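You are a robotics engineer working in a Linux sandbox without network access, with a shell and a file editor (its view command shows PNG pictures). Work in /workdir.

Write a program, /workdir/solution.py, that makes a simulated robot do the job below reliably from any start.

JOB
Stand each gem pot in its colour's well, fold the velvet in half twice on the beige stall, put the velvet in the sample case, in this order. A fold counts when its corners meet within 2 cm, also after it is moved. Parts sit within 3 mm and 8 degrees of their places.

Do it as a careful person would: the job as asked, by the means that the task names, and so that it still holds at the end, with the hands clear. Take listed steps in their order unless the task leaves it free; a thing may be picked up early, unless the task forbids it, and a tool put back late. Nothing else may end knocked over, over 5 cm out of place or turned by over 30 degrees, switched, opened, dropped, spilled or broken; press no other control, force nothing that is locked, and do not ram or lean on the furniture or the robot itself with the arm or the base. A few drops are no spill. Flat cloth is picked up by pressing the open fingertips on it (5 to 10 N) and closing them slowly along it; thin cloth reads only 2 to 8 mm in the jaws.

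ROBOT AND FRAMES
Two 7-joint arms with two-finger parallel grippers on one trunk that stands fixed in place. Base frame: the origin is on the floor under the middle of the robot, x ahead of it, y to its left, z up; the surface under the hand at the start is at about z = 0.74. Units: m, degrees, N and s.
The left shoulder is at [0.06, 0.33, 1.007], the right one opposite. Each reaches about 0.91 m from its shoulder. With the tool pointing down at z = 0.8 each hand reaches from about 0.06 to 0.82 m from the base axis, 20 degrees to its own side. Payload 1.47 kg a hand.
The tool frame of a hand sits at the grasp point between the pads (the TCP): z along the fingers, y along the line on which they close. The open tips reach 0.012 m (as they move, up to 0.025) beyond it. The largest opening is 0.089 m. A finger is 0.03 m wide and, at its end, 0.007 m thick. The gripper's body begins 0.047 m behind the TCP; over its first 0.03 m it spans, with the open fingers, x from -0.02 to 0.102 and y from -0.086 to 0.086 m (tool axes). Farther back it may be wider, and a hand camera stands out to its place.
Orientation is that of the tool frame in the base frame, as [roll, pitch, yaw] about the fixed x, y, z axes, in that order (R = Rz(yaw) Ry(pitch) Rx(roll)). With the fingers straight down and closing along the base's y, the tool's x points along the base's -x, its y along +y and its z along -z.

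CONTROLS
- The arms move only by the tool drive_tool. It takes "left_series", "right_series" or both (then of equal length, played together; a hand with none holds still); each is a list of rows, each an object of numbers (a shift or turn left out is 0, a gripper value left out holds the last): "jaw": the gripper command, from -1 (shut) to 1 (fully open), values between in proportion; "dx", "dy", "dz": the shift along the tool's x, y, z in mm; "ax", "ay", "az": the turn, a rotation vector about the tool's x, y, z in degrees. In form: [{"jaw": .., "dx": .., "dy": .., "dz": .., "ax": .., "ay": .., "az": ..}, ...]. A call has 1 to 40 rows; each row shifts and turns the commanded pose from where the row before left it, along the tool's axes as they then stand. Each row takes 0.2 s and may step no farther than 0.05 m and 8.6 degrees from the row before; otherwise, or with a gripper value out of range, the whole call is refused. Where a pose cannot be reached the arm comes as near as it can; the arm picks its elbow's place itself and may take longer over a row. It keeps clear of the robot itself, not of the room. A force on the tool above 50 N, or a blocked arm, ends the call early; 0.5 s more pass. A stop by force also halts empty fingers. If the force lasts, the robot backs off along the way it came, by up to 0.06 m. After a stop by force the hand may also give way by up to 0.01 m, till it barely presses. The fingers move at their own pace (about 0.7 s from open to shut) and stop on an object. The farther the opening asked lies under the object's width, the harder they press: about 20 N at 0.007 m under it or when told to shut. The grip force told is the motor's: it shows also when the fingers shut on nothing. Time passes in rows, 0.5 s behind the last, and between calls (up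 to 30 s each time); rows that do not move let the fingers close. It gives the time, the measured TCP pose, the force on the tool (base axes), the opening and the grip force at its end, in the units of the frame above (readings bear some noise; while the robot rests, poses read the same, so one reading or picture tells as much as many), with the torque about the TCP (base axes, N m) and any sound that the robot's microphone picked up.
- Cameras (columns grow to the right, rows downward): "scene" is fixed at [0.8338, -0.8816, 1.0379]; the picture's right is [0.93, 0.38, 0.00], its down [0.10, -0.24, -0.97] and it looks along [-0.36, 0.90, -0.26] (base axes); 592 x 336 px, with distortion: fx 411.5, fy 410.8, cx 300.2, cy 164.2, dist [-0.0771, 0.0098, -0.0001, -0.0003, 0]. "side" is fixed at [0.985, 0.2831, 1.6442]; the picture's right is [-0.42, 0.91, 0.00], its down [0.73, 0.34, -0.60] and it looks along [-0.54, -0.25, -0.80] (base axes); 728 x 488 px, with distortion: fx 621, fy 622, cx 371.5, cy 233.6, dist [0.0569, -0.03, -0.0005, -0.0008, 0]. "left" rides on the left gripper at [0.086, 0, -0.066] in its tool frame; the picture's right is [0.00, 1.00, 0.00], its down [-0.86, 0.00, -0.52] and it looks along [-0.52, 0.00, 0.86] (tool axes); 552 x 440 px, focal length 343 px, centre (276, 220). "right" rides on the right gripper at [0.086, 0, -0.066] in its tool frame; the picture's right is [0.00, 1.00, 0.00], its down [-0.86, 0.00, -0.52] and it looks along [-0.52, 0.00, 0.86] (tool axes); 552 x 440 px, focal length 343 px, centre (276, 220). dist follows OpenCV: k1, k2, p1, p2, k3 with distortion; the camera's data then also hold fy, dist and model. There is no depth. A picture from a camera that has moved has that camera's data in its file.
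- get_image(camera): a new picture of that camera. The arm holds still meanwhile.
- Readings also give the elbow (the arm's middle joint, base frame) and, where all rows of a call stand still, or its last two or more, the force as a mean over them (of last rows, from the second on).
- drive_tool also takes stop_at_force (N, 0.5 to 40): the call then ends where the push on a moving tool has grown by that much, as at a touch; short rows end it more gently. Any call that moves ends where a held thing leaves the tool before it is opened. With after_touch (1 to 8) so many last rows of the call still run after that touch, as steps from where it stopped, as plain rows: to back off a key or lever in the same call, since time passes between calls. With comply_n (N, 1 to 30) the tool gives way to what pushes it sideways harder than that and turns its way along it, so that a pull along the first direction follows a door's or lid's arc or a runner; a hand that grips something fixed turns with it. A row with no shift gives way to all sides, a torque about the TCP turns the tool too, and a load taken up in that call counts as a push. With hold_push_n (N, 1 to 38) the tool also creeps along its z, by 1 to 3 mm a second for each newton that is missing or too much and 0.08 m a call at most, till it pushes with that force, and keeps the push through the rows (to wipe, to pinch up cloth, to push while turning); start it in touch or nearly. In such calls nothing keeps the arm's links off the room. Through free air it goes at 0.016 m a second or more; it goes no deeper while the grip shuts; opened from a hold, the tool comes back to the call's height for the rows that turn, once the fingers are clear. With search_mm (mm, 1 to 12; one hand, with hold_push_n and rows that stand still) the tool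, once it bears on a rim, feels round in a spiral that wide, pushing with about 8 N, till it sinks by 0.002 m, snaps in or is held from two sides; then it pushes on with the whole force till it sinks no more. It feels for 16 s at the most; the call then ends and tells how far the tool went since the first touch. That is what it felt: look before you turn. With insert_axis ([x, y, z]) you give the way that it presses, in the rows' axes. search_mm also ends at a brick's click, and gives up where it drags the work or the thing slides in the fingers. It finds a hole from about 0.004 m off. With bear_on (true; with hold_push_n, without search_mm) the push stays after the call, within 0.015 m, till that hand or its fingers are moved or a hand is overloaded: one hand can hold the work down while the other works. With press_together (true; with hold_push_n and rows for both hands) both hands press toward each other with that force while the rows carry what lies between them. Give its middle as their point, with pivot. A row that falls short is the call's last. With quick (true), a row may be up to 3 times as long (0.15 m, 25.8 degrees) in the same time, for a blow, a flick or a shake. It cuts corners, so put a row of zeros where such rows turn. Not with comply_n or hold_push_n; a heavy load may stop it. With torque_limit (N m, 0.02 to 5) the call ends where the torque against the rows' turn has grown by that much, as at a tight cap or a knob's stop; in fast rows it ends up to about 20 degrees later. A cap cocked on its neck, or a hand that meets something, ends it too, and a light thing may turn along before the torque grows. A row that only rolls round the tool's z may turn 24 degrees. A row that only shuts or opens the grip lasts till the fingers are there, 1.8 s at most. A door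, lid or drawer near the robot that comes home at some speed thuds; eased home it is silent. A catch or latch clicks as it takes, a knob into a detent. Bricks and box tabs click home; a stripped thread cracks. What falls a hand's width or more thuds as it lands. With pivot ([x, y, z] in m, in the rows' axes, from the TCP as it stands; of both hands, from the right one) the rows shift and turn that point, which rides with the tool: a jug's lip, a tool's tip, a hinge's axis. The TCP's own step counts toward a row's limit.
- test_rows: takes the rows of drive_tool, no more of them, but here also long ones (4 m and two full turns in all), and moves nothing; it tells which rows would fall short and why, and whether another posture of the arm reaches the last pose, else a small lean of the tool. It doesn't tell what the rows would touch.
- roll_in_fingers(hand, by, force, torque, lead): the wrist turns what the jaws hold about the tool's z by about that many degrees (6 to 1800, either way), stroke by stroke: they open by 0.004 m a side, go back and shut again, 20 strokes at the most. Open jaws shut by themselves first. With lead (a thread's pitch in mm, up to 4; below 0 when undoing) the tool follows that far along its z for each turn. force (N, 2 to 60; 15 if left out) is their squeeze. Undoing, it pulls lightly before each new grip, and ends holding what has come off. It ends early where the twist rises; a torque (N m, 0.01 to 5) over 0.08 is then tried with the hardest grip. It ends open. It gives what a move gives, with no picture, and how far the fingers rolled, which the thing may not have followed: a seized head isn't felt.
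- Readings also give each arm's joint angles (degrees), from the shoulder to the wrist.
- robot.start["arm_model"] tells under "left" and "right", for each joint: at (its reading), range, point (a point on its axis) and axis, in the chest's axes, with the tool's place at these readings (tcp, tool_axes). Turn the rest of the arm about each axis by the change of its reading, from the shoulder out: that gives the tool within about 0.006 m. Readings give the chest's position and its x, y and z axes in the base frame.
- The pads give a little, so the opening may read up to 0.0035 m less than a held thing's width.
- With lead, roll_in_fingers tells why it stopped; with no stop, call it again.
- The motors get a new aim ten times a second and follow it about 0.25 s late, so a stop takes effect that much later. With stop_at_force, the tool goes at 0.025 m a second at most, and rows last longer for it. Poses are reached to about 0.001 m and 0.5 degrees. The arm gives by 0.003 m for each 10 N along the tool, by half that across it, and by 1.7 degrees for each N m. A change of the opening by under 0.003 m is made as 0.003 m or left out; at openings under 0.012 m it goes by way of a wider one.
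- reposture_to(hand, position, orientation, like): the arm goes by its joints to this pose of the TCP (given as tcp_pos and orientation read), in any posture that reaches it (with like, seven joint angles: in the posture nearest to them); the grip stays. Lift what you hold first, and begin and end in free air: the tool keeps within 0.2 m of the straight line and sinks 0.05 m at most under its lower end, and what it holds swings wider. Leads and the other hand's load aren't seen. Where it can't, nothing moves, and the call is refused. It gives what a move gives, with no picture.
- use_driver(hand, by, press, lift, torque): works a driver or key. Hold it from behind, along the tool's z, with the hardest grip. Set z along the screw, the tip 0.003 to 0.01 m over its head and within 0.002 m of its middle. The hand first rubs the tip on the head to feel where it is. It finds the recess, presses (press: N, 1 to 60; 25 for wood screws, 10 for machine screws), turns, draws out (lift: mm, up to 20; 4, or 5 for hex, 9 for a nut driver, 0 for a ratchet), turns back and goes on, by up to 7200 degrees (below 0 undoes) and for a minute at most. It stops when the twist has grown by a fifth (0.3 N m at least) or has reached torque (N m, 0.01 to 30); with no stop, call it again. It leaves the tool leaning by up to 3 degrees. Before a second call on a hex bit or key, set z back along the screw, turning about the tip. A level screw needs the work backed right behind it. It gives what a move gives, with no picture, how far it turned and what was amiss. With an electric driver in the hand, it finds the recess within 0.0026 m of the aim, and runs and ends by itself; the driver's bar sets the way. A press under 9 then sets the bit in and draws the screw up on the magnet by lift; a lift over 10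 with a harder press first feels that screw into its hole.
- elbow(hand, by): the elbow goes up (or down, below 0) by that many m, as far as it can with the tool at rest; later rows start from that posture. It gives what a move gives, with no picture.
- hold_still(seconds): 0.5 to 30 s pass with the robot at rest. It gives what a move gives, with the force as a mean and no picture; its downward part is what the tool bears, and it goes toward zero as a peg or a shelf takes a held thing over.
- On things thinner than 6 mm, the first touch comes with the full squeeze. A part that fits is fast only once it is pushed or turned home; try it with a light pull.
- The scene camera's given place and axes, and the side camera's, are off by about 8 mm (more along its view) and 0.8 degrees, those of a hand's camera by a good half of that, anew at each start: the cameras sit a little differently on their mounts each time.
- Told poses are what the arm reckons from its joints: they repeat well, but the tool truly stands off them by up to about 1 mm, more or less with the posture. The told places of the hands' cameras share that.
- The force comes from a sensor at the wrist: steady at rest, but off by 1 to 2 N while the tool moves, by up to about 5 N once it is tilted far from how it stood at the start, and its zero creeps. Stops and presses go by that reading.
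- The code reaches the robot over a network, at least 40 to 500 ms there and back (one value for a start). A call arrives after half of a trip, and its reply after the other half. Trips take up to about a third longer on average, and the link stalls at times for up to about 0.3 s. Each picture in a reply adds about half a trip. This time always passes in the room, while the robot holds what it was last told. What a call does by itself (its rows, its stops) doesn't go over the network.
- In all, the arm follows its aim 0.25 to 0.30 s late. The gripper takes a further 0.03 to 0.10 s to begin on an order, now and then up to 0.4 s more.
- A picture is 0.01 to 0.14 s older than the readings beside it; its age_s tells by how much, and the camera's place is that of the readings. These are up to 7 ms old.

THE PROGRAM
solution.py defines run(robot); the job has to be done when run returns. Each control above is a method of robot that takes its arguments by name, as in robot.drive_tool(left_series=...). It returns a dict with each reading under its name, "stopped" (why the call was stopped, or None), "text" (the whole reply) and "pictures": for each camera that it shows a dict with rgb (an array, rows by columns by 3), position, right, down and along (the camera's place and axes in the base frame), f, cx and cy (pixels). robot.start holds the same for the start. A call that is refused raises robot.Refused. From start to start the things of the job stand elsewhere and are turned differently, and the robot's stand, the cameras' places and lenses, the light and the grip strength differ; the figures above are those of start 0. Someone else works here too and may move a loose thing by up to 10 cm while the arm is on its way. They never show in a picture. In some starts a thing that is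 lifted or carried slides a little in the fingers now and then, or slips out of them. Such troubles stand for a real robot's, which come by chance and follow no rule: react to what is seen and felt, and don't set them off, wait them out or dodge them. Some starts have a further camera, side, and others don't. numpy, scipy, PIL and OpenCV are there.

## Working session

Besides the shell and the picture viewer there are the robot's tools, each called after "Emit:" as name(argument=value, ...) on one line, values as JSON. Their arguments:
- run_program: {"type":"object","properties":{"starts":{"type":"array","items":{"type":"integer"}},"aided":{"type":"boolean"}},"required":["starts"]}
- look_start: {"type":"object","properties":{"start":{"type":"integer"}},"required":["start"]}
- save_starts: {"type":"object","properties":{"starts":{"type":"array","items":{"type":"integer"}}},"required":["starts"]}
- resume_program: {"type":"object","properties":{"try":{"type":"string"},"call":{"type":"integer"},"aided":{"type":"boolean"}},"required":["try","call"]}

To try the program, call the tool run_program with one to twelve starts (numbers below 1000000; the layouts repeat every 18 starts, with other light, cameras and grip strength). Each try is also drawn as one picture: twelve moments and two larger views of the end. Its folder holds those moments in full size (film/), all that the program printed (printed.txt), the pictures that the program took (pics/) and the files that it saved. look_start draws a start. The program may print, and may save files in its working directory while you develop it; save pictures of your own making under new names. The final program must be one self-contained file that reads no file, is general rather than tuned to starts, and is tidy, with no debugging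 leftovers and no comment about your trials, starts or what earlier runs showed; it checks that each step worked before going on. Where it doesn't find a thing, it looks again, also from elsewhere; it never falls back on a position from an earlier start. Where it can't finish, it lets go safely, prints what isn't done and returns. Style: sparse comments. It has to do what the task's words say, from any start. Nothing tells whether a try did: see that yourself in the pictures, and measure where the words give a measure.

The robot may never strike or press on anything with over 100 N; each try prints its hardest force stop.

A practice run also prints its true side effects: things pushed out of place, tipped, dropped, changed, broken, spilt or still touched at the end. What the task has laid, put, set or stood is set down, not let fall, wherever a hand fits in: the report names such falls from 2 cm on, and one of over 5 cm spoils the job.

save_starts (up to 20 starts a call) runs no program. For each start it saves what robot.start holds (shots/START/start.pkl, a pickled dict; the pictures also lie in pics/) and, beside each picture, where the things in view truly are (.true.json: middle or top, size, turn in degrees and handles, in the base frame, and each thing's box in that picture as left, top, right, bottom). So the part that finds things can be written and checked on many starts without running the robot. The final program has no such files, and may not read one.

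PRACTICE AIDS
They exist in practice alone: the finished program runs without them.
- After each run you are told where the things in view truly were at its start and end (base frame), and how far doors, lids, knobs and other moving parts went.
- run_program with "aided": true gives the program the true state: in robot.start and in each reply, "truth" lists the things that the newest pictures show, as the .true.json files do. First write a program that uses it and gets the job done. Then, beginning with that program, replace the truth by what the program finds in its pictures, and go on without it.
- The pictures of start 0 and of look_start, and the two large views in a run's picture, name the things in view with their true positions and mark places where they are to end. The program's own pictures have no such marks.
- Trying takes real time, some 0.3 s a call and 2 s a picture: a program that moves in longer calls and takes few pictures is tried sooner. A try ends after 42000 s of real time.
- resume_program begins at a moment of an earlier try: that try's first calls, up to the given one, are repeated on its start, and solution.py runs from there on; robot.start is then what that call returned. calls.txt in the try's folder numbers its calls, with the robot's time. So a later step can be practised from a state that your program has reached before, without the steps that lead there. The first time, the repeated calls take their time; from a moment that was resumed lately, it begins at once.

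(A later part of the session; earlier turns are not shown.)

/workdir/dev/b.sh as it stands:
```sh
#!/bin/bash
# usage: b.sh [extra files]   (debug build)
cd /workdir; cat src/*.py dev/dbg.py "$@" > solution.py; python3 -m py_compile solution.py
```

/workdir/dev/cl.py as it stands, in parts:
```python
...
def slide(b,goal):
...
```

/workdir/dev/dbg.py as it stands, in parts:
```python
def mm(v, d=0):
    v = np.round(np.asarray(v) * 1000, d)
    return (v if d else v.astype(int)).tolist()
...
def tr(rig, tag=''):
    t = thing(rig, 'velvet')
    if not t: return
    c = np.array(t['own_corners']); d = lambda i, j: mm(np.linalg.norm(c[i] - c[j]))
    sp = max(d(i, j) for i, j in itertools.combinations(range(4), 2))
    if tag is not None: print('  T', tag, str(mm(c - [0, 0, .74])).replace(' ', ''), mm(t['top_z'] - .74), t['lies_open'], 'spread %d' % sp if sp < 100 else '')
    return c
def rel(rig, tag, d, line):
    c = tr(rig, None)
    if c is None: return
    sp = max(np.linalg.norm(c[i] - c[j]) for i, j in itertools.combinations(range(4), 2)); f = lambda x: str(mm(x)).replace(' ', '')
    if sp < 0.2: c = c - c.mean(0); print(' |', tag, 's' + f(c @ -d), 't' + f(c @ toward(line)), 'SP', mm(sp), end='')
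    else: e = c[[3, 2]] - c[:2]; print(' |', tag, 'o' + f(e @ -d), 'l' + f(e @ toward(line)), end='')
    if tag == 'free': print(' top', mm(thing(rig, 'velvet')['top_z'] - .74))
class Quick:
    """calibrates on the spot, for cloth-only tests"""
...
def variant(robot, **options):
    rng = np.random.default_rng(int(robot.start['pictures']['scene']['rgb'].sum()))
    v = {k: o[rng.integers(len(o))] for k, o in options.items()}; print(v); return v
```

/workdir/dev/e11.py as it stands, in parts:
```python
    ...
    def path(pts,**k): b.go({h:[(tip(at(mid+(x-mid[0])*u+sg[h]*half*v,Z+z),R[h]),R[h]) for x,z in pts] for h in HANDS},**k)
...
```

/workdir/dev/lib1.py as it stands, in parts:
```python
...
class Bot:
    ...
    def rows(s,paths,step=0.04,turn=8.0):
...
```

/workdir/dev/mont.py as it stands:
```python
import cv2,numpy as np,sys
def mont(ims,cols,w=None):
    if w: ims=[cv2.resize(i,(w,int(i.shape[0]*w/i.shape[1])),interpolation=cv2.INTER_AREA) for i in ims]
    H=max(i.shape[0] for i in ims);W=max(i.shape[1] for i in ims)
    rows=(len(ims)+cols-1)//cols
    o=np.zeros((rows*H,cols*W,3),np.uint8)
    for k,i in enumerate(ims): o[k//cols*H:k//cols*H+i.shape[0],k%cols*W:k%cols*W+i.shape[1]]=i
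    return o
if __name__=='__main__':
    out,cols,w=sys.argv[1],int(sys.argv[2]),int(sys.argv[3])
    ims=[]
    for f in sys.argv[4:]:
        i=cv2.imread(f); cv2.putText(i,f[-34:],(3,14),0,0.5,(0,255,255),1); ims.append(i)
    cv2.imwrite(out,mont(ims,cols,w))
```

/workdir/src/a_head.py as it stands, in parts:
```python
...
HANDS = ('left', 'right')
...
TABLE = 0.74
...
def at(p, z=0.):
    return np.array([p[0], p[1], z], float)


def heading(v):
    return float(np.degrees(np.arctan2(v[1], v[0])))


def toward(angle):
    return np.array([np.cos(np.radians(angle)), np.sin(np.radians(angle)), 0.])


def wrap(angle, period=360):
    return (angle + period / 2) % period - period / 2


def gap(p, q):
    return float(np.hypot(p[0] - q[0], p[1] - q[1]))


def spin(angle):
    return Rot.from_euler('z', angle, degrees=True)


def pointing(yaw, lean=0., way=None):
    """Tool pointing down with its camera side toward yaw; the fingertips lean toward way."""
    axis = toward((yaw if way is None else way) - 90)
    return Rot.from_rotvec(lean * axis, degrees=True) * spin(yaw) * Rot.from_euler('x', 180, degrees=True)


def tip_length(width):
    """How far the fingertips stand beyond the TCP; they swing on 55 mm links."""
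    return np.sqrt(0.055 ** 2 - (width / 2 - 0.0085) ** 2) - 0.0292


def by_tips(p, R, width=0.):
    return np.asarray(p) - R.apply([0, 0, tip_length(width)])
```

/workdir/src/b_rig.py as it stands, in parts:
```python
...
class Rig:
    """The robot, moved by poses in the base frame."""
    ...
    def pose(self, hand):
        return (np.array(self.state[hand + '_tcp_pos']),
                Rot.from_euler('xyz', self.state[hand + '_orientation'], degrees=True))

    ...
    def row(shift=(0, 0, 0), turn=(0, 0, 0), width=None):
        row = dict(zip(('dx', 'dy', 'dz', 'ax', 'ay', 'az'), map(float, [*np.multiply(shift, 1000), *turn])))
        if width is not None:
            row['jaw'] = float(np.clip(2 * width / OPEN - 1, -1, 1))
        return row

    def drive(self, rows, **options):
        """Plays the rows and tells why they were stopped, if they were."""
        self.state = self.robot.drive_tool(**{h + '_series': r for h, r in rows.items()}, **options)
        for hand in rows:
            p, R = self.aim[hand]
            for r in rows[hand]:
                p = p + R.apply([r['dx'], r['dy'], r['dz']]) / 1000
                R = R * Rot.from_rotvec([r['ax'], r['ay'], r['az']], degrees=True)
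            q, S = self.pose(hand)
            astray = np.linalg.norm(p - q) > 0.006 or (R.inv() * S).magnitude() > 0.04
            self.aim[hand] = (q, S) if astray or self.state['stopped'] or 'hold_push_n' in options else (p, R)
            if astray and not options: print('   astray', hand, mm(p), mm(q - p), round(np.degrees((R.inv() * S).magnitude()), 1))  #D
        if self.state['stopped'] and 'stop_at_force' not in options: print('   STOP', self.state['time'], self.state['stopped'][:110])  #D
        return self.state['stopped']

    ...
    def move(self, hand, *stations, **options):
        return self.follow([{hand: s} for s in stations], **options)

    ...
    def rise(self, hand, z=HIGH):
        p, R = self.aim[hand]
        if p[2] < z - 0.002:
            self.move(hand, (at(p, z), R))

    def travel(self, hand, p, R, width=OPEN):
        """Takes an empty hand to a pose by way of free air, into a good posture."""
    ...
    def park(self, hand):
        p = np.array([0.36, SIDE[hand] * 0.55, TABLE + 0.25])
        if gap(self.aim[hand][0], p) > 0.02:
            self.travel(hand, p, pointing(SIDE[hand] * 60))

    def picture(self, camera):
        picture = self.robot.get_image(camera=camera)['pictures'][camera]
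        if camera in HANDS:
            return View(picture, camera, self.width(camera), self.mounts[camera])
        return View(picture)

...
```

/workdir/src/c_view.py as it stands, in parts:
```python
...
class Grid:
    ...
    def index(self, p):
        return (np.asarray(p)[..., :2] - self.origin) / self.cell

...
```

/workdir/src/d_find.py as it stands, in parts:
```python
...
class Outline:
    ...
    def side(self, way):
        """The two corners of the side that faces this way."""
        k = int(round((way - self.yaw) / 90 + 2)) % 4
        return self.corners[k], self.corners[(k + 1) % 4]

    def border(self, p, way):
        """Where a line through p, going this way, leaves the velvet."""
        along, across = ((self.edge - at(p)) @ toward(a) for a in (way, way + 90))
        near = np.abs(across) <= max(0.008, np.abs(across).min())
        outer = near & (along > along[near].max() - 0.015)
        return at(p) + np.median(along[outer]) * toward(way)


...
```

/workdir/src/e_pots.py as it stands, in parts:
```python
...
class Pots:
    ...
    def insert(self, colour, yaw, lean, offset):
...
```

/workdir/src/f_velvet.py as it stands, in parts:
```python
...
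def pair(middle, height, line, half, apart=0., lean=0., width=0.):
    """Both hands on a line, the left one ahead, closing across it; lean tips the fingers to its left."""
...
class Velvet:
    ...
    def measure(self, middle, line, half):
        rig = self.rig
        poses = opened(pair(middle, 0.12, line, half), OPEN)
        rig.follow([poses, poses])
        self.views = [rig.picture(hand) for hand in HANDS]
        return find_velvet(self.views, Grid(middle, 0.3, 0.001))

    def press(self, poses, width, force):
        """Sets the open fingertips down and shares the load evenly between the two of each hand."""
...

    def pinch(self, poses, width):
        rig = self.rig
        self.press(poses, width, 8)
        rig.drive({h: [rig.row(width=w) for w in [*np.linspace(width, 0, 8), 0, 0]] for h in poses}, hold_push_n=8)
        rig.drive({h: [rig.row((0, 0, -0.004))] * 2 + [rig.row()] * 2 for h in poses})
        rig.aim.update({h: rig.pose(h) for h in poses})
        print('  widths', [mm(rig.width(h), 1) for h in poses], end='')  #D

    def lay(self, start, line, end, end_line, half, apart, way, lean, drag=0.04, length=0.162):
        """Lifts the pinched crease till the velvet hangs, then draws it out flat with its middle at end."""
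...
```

View /workdir/dev/m.png

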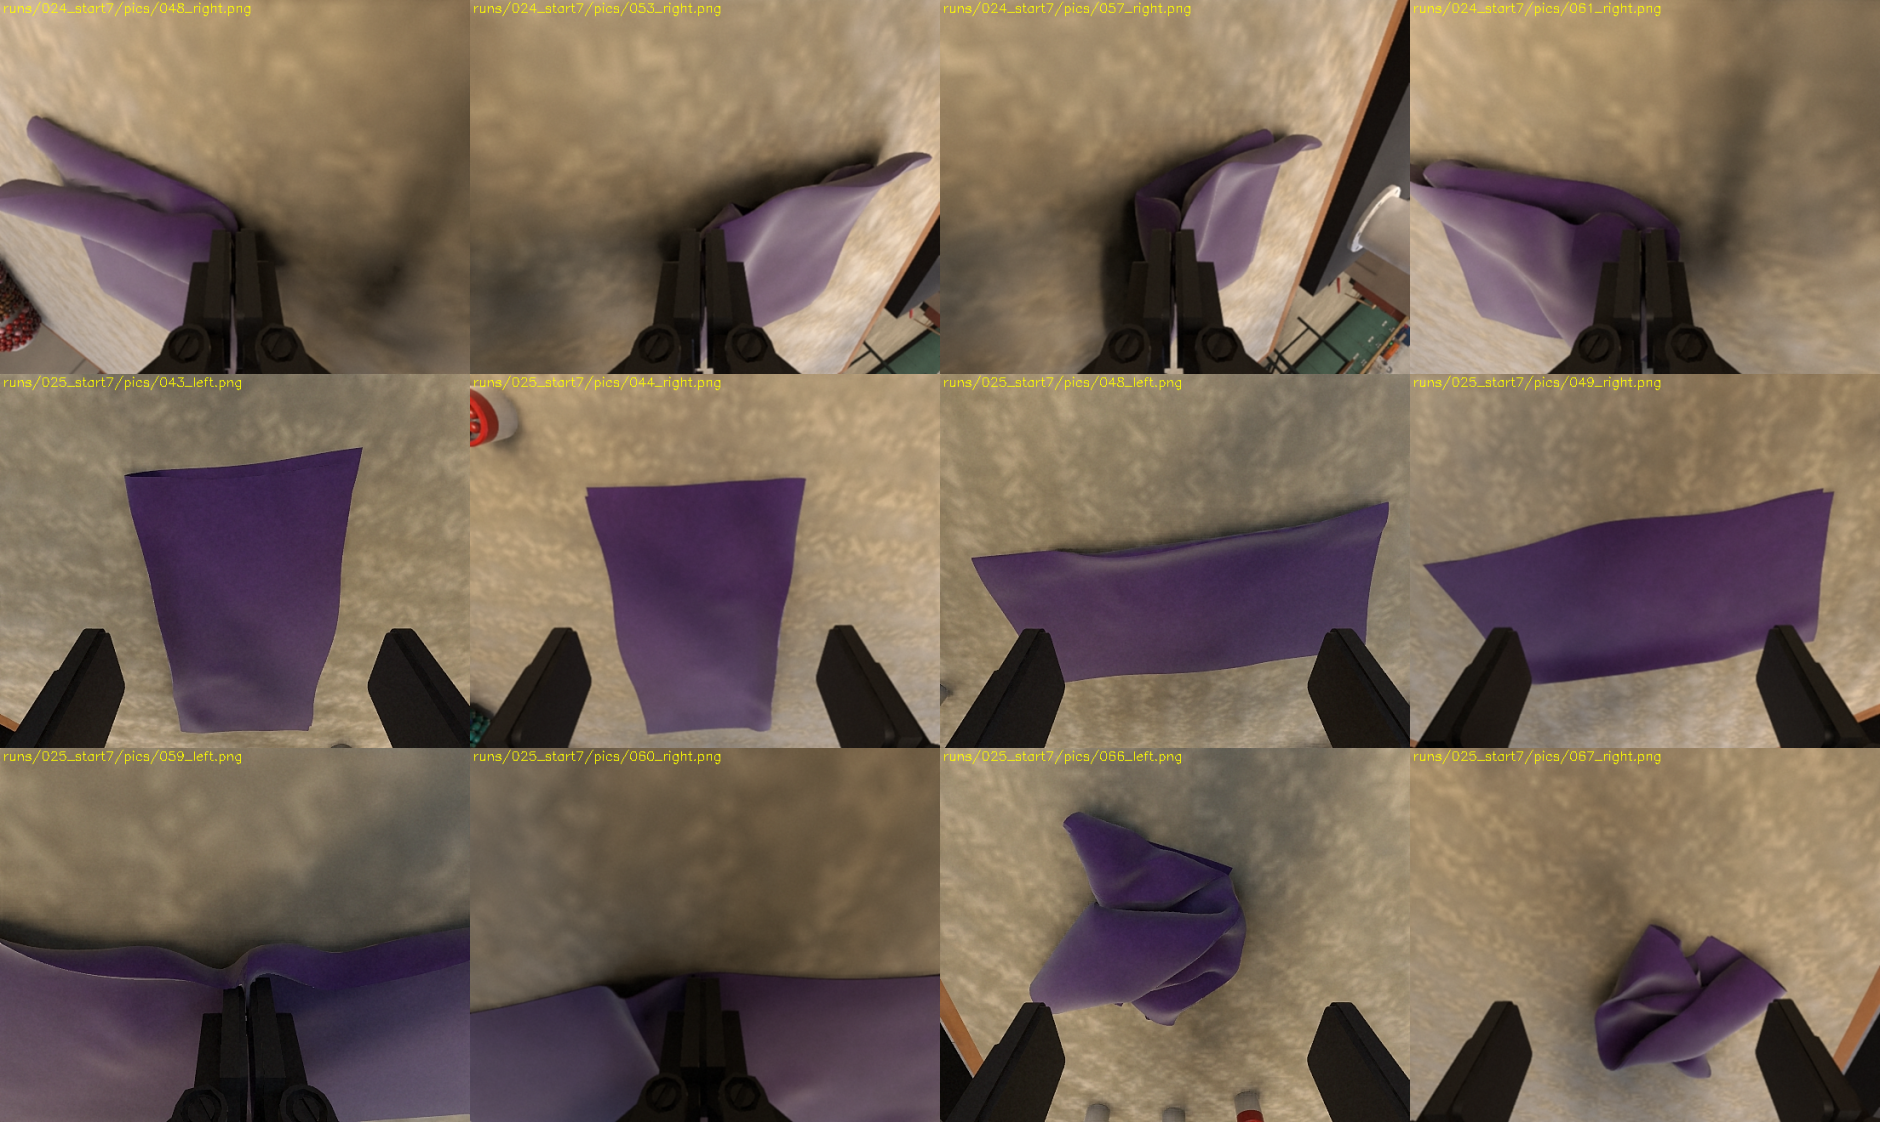

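```bash
cd /workdir && for d in runs/025_*; do echo $d; cut -c1-330 $d/printed.txt | grep -v astray | head -5; done; cat runs/025_start61/mounts.txt; echo; sed -n 30,50p runs/025_start61/calls.txt | cut -c1-100
```

```text
runs/025_start25
{'way': -1, 'lean': 30, 'n2': 0.03, 'w2': 0.04}
  widths [2.0, 2.0] | hang o[-3,-5] l[-8,-9] | laid o[0,-2] l[-9,-9] | free o[0,-2] l[-9,-9] top 16
 | ironing o[-1,-1] l[-8,-8] | free o[-1,-1] l[-8,-8] top 16
  whole True [320, 155, 328, 148] mid err [-3, 1] half 53
 | free o[12,-4] l[-111,-67] top 40
runs/025_start43
{'way': 1, 'lean': 30, 'n2': 0.022, 'w2': 0.05}
 | free o[-5,-6] l[-10,-6] top 15
 | ironing o[-5,-6] l[-10,-6] | free o[-5,-6] l[-10,-6] top 13
  whole True [328, 147, 328, 156] mid err [1, 1] half 60
 | free s[-3,-2,6,1] t[-5,11,11,-16] SP 27 top 43
runs/025_start61
{'way': 1, 'lean': 30, 'n2': 0.03, 'w2': 0.05}
 | free o[-5,-6] l[-9,-6] top 14
 | ironing o[-5,-5] l[-9,-7] | free o[-5,-6] l[-9,-6] top 12
  whole True [330, 149, 324, 154] mid err [2, 1] half 54
 | free s[-9,-1,11,-2] t[-3,10,10,-16] SP 29 top 43
runs/025_start7
{'way': -1, 'lean': 45, 'n2': 0.03, 'w2': 0.04}
 | free o[-2,-3] l[-10,-7] top 28
 | ironing o[-3,-3] l[-10,-7] | free o[-4,-3] l[-9,-7] top 16
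  whole True [317, 156, 328, 157] mid err [-1, 0] half 52
 | free s[-50,44,41,-36] t[89,-44,-44,-1] SP 163 top 49
runs/025_start79
{'way': 1, 'lean': 45, 'n2': 0.022, 'w2': 0.05}
 | free o[-7,-8] l[-9,-5] top 15
 | ironing o[-7,-6] l[-9,-4] | free o[-7,-6] l[-9,-4] top 14
  whole True [323, 151, 328, 154] mid err [0, 5] half 59
 | free s[-2,-4,6,0] t[-3,9,8,-14] SP 22 top 40
runs/025_start97
{'way': -1, 'lean': 30, 'n2': 0.022, 'w2': 0.05}
  widths [2.0, 2.0] | hang o[-5,-5] l[-8,-7] | laid o[-1,-1] l[-8,-8] | free o[-1,-1] l[-8,-8] top 16
 | ironing o[-2,0] l[-8,-6] | free o[-3,0] l[-8,-6] top 16
  whole True [321, 158, 327, 152] mid err [0, -1] half 57
 | free s[-53,56,58,-61] t[72,-46,-51,24] SP 165 top 46
{'left': [-0.0014849079437104294, 0.005431517033839342, 0.009122947623171852, 0.010910776941324894, 0.012859592377118916, 0.008036766090579638], 'right': [-0.0023082002047701395, -0.0006701825743492343, 0.00758147072915582, 0.009279743231729205, -0.00023662405092831268, -0.00854238742730116]}
30 65.8 s drive_tool
31 67.7 s drive_tool
32 68.0 s get_image
33 69.9 s drive_tool
34 70.2 s get_image
35 70.5 s get_image
36 74.5 s drive_tool
37 75.9 s drive_tool
38 76.1 s get_image
39 76.5 s get_image
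40 79.4 s drive_tool
41 80.8 s drive_tool
42 83.0 s drive_tool
43 84.9 s drive_tool
44 92.7 s drive_tool
45 94.3 s drive_tool
46 94.6 s get_image
47 95.1 s get_image
48 101.2 s drive_tool
49 105.9 s drive_tool
50 107.5 s drive_tool
```

```bash
cd /workdir && python3 - <<'E'
s=open('src/f_velvet.py').read()
s=s.replace('''    def pinch(self, poses, width):''','''    def slide(self, hand, spot, yaw, goal, turn):
        """Draws the velvet over the felt under the open fingertips."""
        rig, width = self.rig, 0.085
        start, end = pointing(yaw), pointing(yaw + turn)
        if not rig.travel(hand, at(spot, TABLE + 0.08), start, width):
            return False
        self.press({hand: (by_tips(at(spot, TABLE), start, width), start)}, width, 6)
        p, R = rig.aim[hand]
        rig.move(hand, (at(goal, p[2]), spin(turn) * R), step=0.01, turn=2, hold_push_n=6)
        rig.rise(hand)
        return True

    def pinch(self, poses, width):''')
open('src/f_velvet.py','w').write(s)
E
cat > dev/r2.py <<'E'
def run(robot):
    rig = Rig(robot); V = Velvet(Quick(rig))
    k = variant(robot, rot=[1, -1], lean=[30, 45], n2=[0.022, 0.032], w2=[0.05, 0.06])
    A, B, C, D = tr(rig, None); mid = at((A + C) / 2); line = heading(A - B)
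    for h, (p, R) in pair(mid, 0.12, line, 0.13).items(): rig.travel(h, p, R)
    o = V.measure(mid, line, 0.13)
    l, r = (o.border(np.mean(o.side(a), 0), a) for a in (line, line + 180)); line = heading(l - r); half = gap(l, r) / 2 - 0.016
    V.pinch(pair((l + r) / 2, 0, line, half, width=0.04), 0.04)
    c = np.array([0.54, 0.17, 0]); end = 95
    V.lay((l + r) / 2, line, c, end, half, 0, -1, 30)
    o = V.measure(c, end, 0.13)
    rig.park('right')
    c2 = np.array([0.50, 0.12, 0]); rot = 90 * k['rot']
    V.slide('left', o.middle + 0.01 * toward(end - 90), end - 90, c2, rot); rig.picture('left')
    rel(rig, 'slid', toward(end + 90 + rot), end + rot)
    for h, (p, R) in pair(c2, 0.12, end, 0.09).items(): rig.travel(h, p, R)
    o = V.measure(c2, end, 0.09)
    rel(rig, 'free', toward(end + 90 + rot), end + rot)
    out = end - 90 + rot
    a, b = o.side(out); line = end + wrap(heading(b - a) - 90 - end, 180)
    l, r = (o.border((a + b) / 2 - 0.08 * k['rot'] * toward(line), x) for x in (line, line + 180))
    nl, nr = (0.017, k['n2'])[::k['rot']]
    l, r = l - nl * toward(line), r + nr * toward(line); half = gap(l, r) / 2
    print('  whole', o.whole, mm(o.sides), 'mid err', mm(((a + b) / 2 - tr(rig, None).mean(0))[:2]), 'half', mm(half))
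    V.pinch(pair((l + r) / 2, 0, line, half, 5, width=k['w2']), k['w2']); rig.picture('left'); rig.picture('right')
    c3 = np.array([0.57, 0.1, 0])
    V.lay((l + r) / 2, line, c3, 95, half, 5, -1, k['lean'])
    V.measure(c3, 95, 0.08)
E
dev/b.sh dev/r2.py
```

```text
(no output)
```

Emit:
run_program(starts=[7,25,43,61], aided=true)

```text
start 7: the program ran to its end; ended at 118 s after 59 calls; force stops 0; side effects: none; picture: runs/026_start7/film.png
truly, at the start (base frame, m): red gem pot middle [0.553, -0.074, 0.757], turned -138.0 degrees; yellow gem pot middle [0.466, -0.109, 0.757], turned 13.0 degrees; green gem pot middle [0.491, -0.2, 0.757], turned -8.0 degrees; blue gem pot middle [0.371, -0.101, 0.757], turned 75.0 degrees; black gem pot middle [0.612, -0.198, 0.757], turned -77.0 degrees; velvet middle [0.481, 0.211, 0.74], its own corners [[0.383, 0.426, 0.741], [0.272, 0.122, 0.741], [0.573, 0.006, 0.741], [0.684, 0.309, 0.741]], 100% lying open; beige stall top [0.585, -0.04, 0.74], turned -90.0 degrees; sample case top [0.48, -0.355, 0.746], turned -90.0 degrees; sample case middle [0.448, -0.355, 0.755], turned -90.0 degrees
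truly, at the end (base frame, m): red gem pot middle [0.553, -0.074, 0.757], turned -138.0 degrees; yellow gem pot middle [0.466, -0.109, 0.757], turned 13.0 degrees; green gem pot middle [0.491, -0.2, 0.757], turned -8.0 degrees; blue gem pot middle [0.371, -0.101, 0.757], turned 75.0 degrees; black gem pot middle [0.612, -0.198, 0.757], turned -77.0 degrees; velvet middle [0.584, 0.15, 0.748], its own corners [[0.704, 0.186, 0.741], [0.578, 0.241, 0.741], [0.653, 0.05, 0.741], [0.649, 0.047, 0.741]], 35% lying open; beige stall top [0.585, -0.04, 0.74], turned -90.0 degrees; sample case top [0.48, -0.355, 0.746], turned -90.0 degrees; bracelet roll middle [0.87, -0.04, 0.776], turned -91.0 degrees; bracelet roll middle [0.87, 0.35, 0.776], turned -89.0 degrees; sample case middle [0.448, -0.355, 0.755], turned -90.0 degrees
{'rot': -1, 'lean': 45, 'n2': 0.032, 'w2': 0.05}
  widths [1.9, 1.9] | hang o[-3,-5] l[-8,-8] | laid o[1,-2] l[-8,-8] | free o[1,-2] l[-7,-7] top 16
 | slid o[2,-2] l[-7,-7] | free o[2,-2] l[-7,-7] top 16
  whole True [157, 325, 149, 320] mid err [-1, 2] half 54
   astray right [516, 59, 775] [-1, -2, -6] 0.3
  widths [11.5, 1.9] | hang o[-26,-20] l[-81,-181] | laid o[-67,58] l[-135,-196] | free o[-67,58] l[-134,-197] top 34

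start 25: the program ran to its end; ended at 124 s after 59 calls; force stops 0; side effects: none; picture: runs/026_start25/film.png
truly, at the start (base frame, m): red gem pot middle [0.553, -0.074, 0.757], turned -138.0 degrees; yellow gem pot middle [0.466, -0.109, 0.757], turned 13.0 degrees; green gem pot middle [0.491, -0.2, 0.757], turned -8.0 degrees; blue gem pot middle [0.371, -0.101, 0.757], turned 75.0 degrees; black gem pot middle [0.612, -0.199, 0.757], turned -77.0 degrees; velvet middle [0.481, 0.211, 0.74], its own corners [[0.383, 0.426, 0.741], [0.272, 0.122, 0.741], [0.573, 0.005, 0.741], [0.684, 0.309, 0.741]], 100% lying open; beige stall top [0.585, -0.04, 0.74], turned -90.0 degrees; sample case top [0.48, -0.355, 0.746], turned -90.0 degrees; sample case middle [0.448, -0.355, 0.755], turned -90.0 degrees
truly, at the end (base frame, m): red gem pot middle [0.553, -0.074, 0.757], turned -138.0 degrees; yellow gem pot middle [0.466, -0.109, 0.757], turned 13.0 degrees; green gem pot middle [0.491, -0.2, 0.757], turned -8.0 degrees; blue gem pot middle [0.371, -0.101, 0.757], turned 75.0 degrees; black gem pot middle [0.612, -0.199, 0.757], turned -77.0 degrees; velvet middle [0.57, 0.114, 0.745], its own corners [[0.662, 0.043, 0.741], [0.657, 0.051, 0.741], [0.647, 0.048, 0.741], [0.652, 0.045, 0.743]], 27% lying open; beige stall top [0.585, -0.04, 0.74], turned -90.0 degrees; sample case top [0.48, -0.355, 0.746], turned -90.0 degrees; bracelet roll middle [0.87, -0.04, 0.776], turned -91.0 degrees; bracelet roll middle [0.87, 0.35, 0.776], turned -89.0 degrees; sample case middle [0.448, -0.355, 0.755], turned -90.0 degrees
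{'rot': -1, 'lean': 30, 'n2': 0.032, 'w2': 0.05}
  widths [2.0, 2.0] | hang o[-4,-7] l[-7,-5] | laid o[-1,-3] l[-7,-6] | free o[0,-3] l[-7,-6] top 16
 | slid o[0,-3] l[-8,-6] | free o[0,-3] l[-8,-6] top 16
  whole True [154, 323, 148, 318] mid err [-1, 4] half 53
   astray left [501, 166, 776] [-2, 0, -6] 0.4
   astray right [515, 60, 775] [-3, 0, -6] 0.4
  widths [12.5, 5.5] | hang s[5,2,-1,-6] t[-3,-3,1,5] SP 24 | laid s[8,2,-7,-3] t[-4,4,1,-1] SP 16 | free s[7,3,-7,-3] t[-4,4,2,-2] SP 16 top 25

start 43: the program ran to its end; ended at 120 s after 59 calls; force stops 0; side effects: none; picture: runs/026_start43/film.png
truly, at the start (base frame, m): red gem pot middle [0.553, -0.074, 0.757], turned -138.0 degrees; yellow gem pot middle [0.466, -0.109, 0.757], turned 13.0 degrees; green gem pot middle [0.491, -0.2, 0.757], turned -8.0 degrees; blue gem pot middle [0.371, -0.101, 0.757], turned 75.0 degrees; black gem pot middle [0.612, -0.199, 0.757], turned -77.0 degrees; velvet middle [0.481, 0.211, 0.74], its own corners [[0.383, 0.426, 0.741], [0.272, 0.122, 0.741], [0.573, 0.005, 0.741], [0.684, 0.309, 0.741]], 100% lying open; beige stall top [0.585, -0.04, 0.74], turned -90.0 degrees; sample case top [0.48, -0.355, 0.746], turned -90.0 degrees; sample case middle [0.448, -0.355, 0.755], turned -90.0 degrees
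truly, at the end (base frame, m): red gem pot middle [0.553, -0.074, 0.757], turned -138.0 degrees; yellow gem pot middle [0.466, -0.109, 0.757], turned 13.0 degrees; green gem pot middle [0.491, -0.2, 0.757], turned -8.0 degrees; blue gem pot middle [0.371, -0.101, 0.757], turned 75.0 degrees; black gem pot middle [0.612, -0.199, 0.757], turned -77.0 degrees; velvet middle [0.574, 0.075, 0.745], its own corners [[0.677, 0.115, 0.741], [0.675, 0.125, 0.741], [0.65, 0.165, 0.742], [0.626, 0.16, 0.741]], 30% lying open; beige stall top [0.585, -0.04, 0.74], turned -90.0 degrees; sample case top [0.48, -0.355, 0.746], turned -90.0 degrees; bracelet roll middle [0.87, -0.04, 0.776], turned -91.0 degrees; bracelet roll middle [0.87, 0.35, 0.776], turned -89.0 degrees; sample case middle [0.448, -0.355, 0.755], turned -90.0 degrees
{'rot': 1, 'lean': 30, 'n2': 0.022, 'w2': 0.06}
   astray right [428, 75, 773] [-2, -2, -6] 0.3
  widths [2.0, 2.0] | hang o[-1,-7] l[-10,-8] | laid o[-1,-3] l[-7,-8] | free o[-2,-3] l[-8,-7] top 18
 | slid o[-2,-2] l[-8,-7] | free o[-2,-2] l[-8,-7] top 17
  whole True [138, 317, 157, 326] mid err [-1, -1] half 59
   astray right [507, 59, 774] [-3, -1, -7] 0.6
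  widths [12.0, 2.5] | hang s[13,13,-6,-22] t[-26,-23,21,27] SP 71 | laid s[8,16,0,-24] t[-23,-20,22,21] SP 59 | free s[18,17,-5,-29] t[-28,-18,24,21] SP 68 top 29

start 61: the program ran to its end; ended at 129 s after 58 calls; force stops 0; side effects: none; picture: runs/026_start61/film.png
truly, at the start (base frame, m): red gem pot middle [0.553, -0.074, 0.757], turned -138.0 degrees; yellow gem pot middle [0.466, -0.109, 0.757], turned 13.0 degrees; green gem pot middle [0.491, -0.2, 0.757], turned -8.0 degrees; blue gem pot middle [0.371, -0.101, 0.757], turned 75.0 degrees; black gem pot middle [0.612, -0.199, 0.757], turned -77.0 degrees; velvet middle [0.481, 0.211, 0.74], its own corners [[0.383, 0.426, 0.741], [0.272, 0.122, 0.741], [0.573, 0.005, 0.741], [0.684, 0.309, 0.741]], 100% lying open; beige stall top [0.585, -0.04, 0.74], turned -90.0 degrees; sample case top [0.48, -0.355, 0.746], turned -90.0 degrees; sample case middle [0.448, -0.355, 0.755], turned -90.0 degrees
truly, at the end (base frame, m): red gem pot middle [0.553, -0.074, 0.757], turned -138.0 degrees; yellow gem pot middle [0.466, -0.109, 0.757], turned 13.0 degrees; green gem pot middle [0.491, -0.2, 0.757], turned -8.0 degrees; blue gem pot middle [0.371, -0.101, 0.757], turned 75.0 degrees; black gem pot middle [0.612, -0.199, 0.757], turned -77.0 degrees; velvet middle [0.587, 0.053, 0.749], its own corners [[0.606, 0.046, 0.741], [0.708, 0.005, 0.741], [0.661, 0.135, 0.741], [0.63, 0.158, 0.741]], 33% lying open; beige stall top [0.585, -0.04, 0.74], turned -90.0 degrees; sample case top [0.48, -0.355, 0.746], turned -90.0 degrees; bracelet roll middle [0.87, -0.04, 0.776], turned -91.0 degrees; bracelet roll middle [0.87, 0.35, 0.776], turned -89.0 degrees; sample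 case middle [0.448, -0.355, 0.755], turned -90.0 degrees
{'rot': 1, 'lean': 30, 'n2': 0.032, 'w2': 0.06}
   astray right [427, 76, 774] [-1, -2, -6] 0.4
  widths [2.0, 2.0] | hang o[-6,-4] l[-7,-7] | laid o[0,-2] l[-7,-6] | free o[0,-2] l[-6,-6] top 16
 | slid o[0,-1] l[-7,-6] | free o[0,-1] l[-7,-6] top 16
  whole True [151, 317, 156, 328] mid err [1, -2] half 53
   astray right [504, 76, 775] [0, -2, -6] 0.2
  widths [2.0, 10.9] | hang s[13,13,-5,-22] t[-58,-42,33,66] SP 154 | laid s[-48,49,13,-14] t[-36,-86,48,74] SP 171 | free s[-49,49,14,-15] t[-36,-86,48,74] SP 172 top 39
```

```bash
cd /workdir && python3 dev/mont.py dev/m.png 4 470 $(for s in 7 25 43 61; do ls runs/026_start$s/pics/*.png | tail -4; done)
```

```text
(no output)
```

View /workdir/dev/m.png

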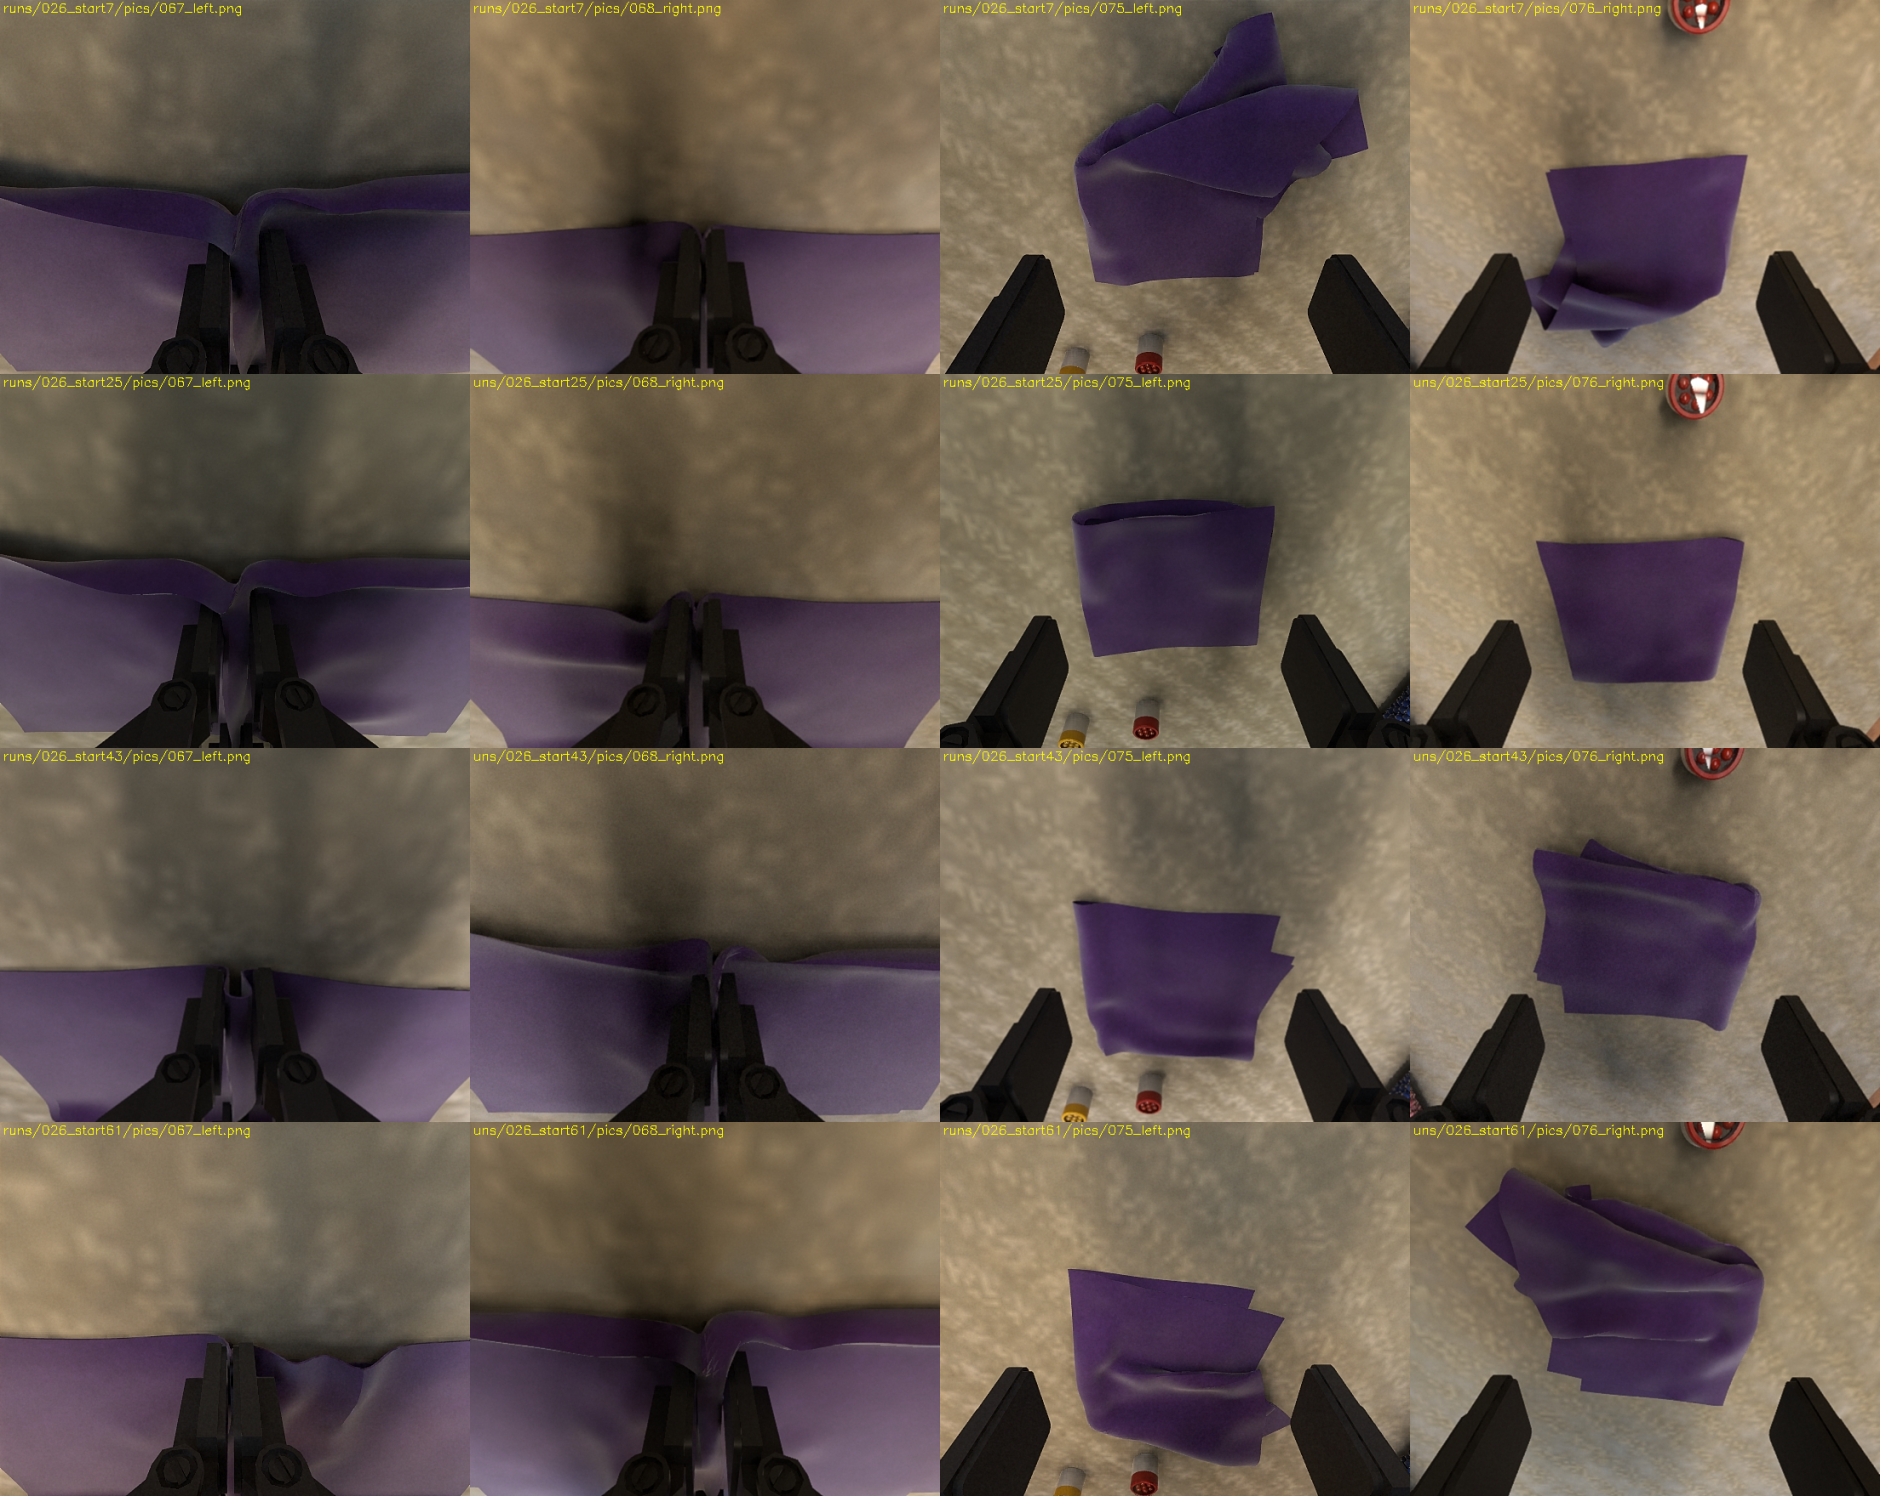

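```bash
cd /workdir && sed -n 34,52p runs/026_start61/calls.txt | cut -c1-60; sed -n 38,52p runs/026_start7/calls.txt | cut -c1-60; cat runs/026_start61/mounts.txt
```

```text
34 78.1 s drive_tool
35 87.0 s drive_tool
36 89.0 s drive_tool
37 90.5 s drive_tool
38 90.8 s get_image
39 92.7 s reposture_to
40 94.1 s drive_tool
41 97.9 s reposture_to
42 99.1 s drive_tool
43 99.4 s get_image
44 99.8 s get_image
45 102.1 s drive_tool
46 103.6 s drive_tool
47 105.6 s drive_tool
48 107.6 s drive_tool
49 111.8 s drive_tool
50 113.4 s drive_tool
51 113.7 s get_image
52 114.1 s get_image
38 80.0 s drive_tool
39 80.1 s get_image
40 84.3 s reposture_to
41 85.6 s drive_tool
42 88.4 s reposture_to
43 89.5 s drive_tool
44 89.6 s get_image
45 89.8 s get_image
46 92.2 s drive_tool
47 93.5 s drive_tool
48 95.3 s drive_tool
49 97.2 s drive_tool
50 101.1 s drive_tool
51 102.5 s drive_tool
52 102.7 s get_image
{'left': [-0.0013360420419861064, 0.005573393612522411, 0.009123474890361397, 0.011191392677152408, 0.01254594766455149, 0.007954784001407776], 'right': [-0.002103154118754963, -0.0007259221198284775, 0.007531375396213991, 0.009072144080739815, -0.0006784969157021327, -0.008618536035210097]}
```

```bash
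cd /workdir && cat > dev/r3.py <<'E'
def run(robot):
    rig = Rig(robot)
    for w in (0.052, 0.044, 0.036, 0.028, 0.02, 0.012, 0):
        rig.drive({h: [rig.row(width=w)] * 1 for h in HANDS}, hold_push_n=8)
        print(w, [(mm(rig.width(h), 1), mm(rig.pose(h)[0][2] - tip_length(rig.width(h)) - TABLE, 1), rig.state[h + '_wrist_force'], rig.state[h + '_moment']) for h in HANDS[:1]])
        rig.picture('left')
    rig.drive({h: [rig.row((0, 0, -0.01))] * 3 for h in HANDS}); rig.picture('left')
E
dev/b.sh dev/r3.py
```

```text
(no output)
```

Emit:
resume_program(try="026_start61", call=48)

```text
start 61: the program ran to its end; ended at 128 s after 16 calls; force stops 0; side effects: viewing cloth is still touched; picture: runs/027_start61/film.png
truly, at the start (base frame, m): red gem pot middle [0.553, -0.074, 0.757], turned -138.0 degrees; yellow gem pot middle [0.466, -0.109, 0.757], turned 13.0 degrees; green gem pot middle [0.491, -0.2, 0.757], turned -8.0 degrees; blue gem pot middle [0.371, -0.101, 0.757], turned 75.0 degrees; black gem pot middle [0.612, -0.199, 0.757], turned -77.0 degrees; velvet middle [0.481, 0.211, 0.74], its own corners [[0.383, 0.426, 0.741], [0.272, 0.122, 0.741], [0.573, 0.005, 0.741], [0.684, 0.309, 0.741]], 100% lying open; beige stall top [0.585, -0.04, 0.74], turned -90.0 degrees; sample case top [0.48, -0.355, 0.746], turned -90.0 degrees; sample case middle [0.448, -0.355, 0.755], turned -90.0 degrees
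truly, at the end (base frame, m): red gem pot middle [0.553, -0.074, 0.757], turned -138.0 degrees; yellow gem pot middle [0.466, -0.109, 0.757], turned 13.0 degrees; green gem pot middle [0.491, -0.2, 0.757], turned -8.0 degrees; blue gem pot middle [0.371, -0.101, 0.757], turned 75.0 degrees; black gem pot middle [0.612, -0.199, 0.757], turned -77.0 degrees; velvet middle [0.506, 0.113, 0.748], its own corners [[0.346, 0.17, 0.741], [0.646, 0.188, 0.741], [0.632, 0.199, 0.742], [0.372, 0.186, 0.741]], 45% lying open; beige stall top [0.585, -0.04, 0.74], turned -90.0 degrees; sample case top [0.48, -0.355, 0.746], turned -90.0 degrees; bracelet roll middle [0.87, -0.04, 0.776], turned -91.0 degrees; bracelet roll middle [0.87, 0.35, 0.776], turned -89.0 degrees; sample case middle [0.448, -0.355, 0.755], turned -90.0 degrees
0.052 [(51.3, 2.3, [0.7, -0.2, 8.7], [0.1, -0.05, 0.0])]
0.044 [(40.8, 2.5, [-0.6, -0.3, 9.6], [0.14, 0.0, 0.0])]
0.036 [(34.3, 2.2, [-0.1, 0.0, 9.8], [0.08, 0.04, -0.01])]
0.028 [(24.5, 2.1, [0.2, -0.2, 8.2], [0.08, 0.03, 0.0])]
0.02 [(18.0, 2.2, [0.3, -0.3, 7.9], [0.1, 0.06, 0.0])]
0.012 [(8.8, 2.2, [0.4, -0.4, 7.6], [0.07, 0.04, -0.02])]
0 [(2.0, 2.3, [-0.4, -0.6, 6.5], [0.05, 0.05, -0.01])]
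   astray right [504, 74, 797] [-1, -2, -7] 0.3
```

```bash
cd /workdir && cat > dev/crop.py <<'E'
import sys,cv2,numpy as np
sys.path.insert(0,'dev')
from mont import mont
cols=int(sys.argv[1]); x0,y0,x1,y1=map(int,sys.argv[2].split(',')); sc=float(sys.argv[3])
ims=[]
for f in sys.argv[4:]:
    i=cv2.imread(f)[y0:y1,x0:x1]; i=(255*(i/255.)**0.65).astype(np.uint8); i=cv2.resize(i,None,fx=sc,fy=sc,interpolation=cv2.INTER_CUBIC if sc>1 else cv2.INTER_AREA)
    cv2.putText(i,f.replace('runs/','').replace('/pics','')[:-4],(3,12),0,0.4,(0,255,255),1); ims.append(i)
cv2.imwrite('dev/m.png',mont(ims,cols))
E
python3 dev/crop.py 3 100,180,452,380 1.7 runs/027_start61/pics/*left.png
```

```text
(no output)
```

View /workdir/dev/m.png

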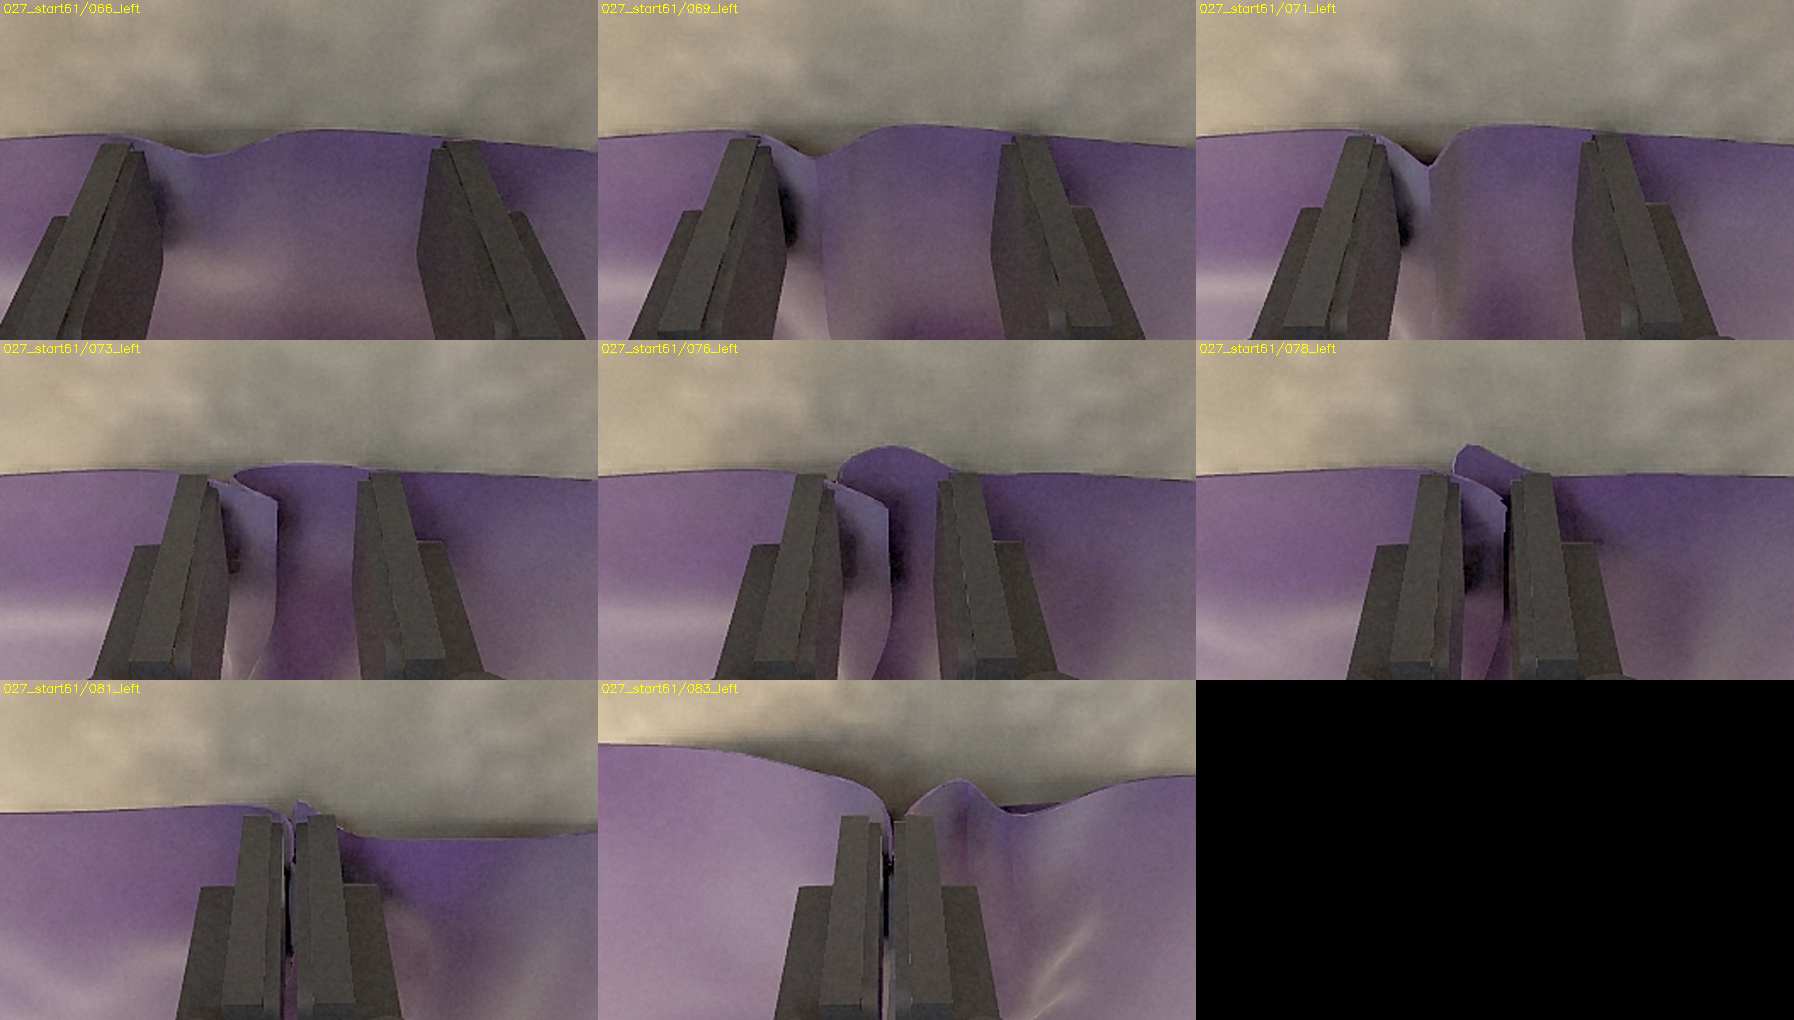

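```bash
cd /workdir && python3 - <<'E'
s=open('dev/r2.py').read()
s=s.replace("lean=[30, 45], n2=[0.022, 0.032], w2=[0.05, 0.06]","lean=[30], n2=[0.025, 0.034], w2=[0.036, 0.042]")
a=s.index("    a, b = o.side(out)"); b=s.index("    nl, nr")
s=s[:a]+"    l, r = (o.border(np.mean(o.side(a), 0), a) for a in (end, end + 180)); line = heading(l - r); a, b = o.side(out)\n"+s[b:]
s=s.replace("'half', mm(half))","'half', mm(half), 'tilt', round(wrap(line - heading(b - a) - 90, 180), 1))")
open('dev/r2.py','w').write(s)
s=open('src/b_rig.py').read()
s=s.replace("            if astray and not options: print(","            open('log.txt', 'a').write(f\"{self.state['time']} {hand} {len(rows[hand])} {mm(q)} {mm(q - p, 1)} {mm(self.width(hand))} {options}\\n\")  #D\n            if np.linalg.norm(p - q) > 0.009 and not options: print(")
open('src/b_rig.py','w').write(s)
E
dev/b.sh dev/r2.py
```

```text
(no output)
```

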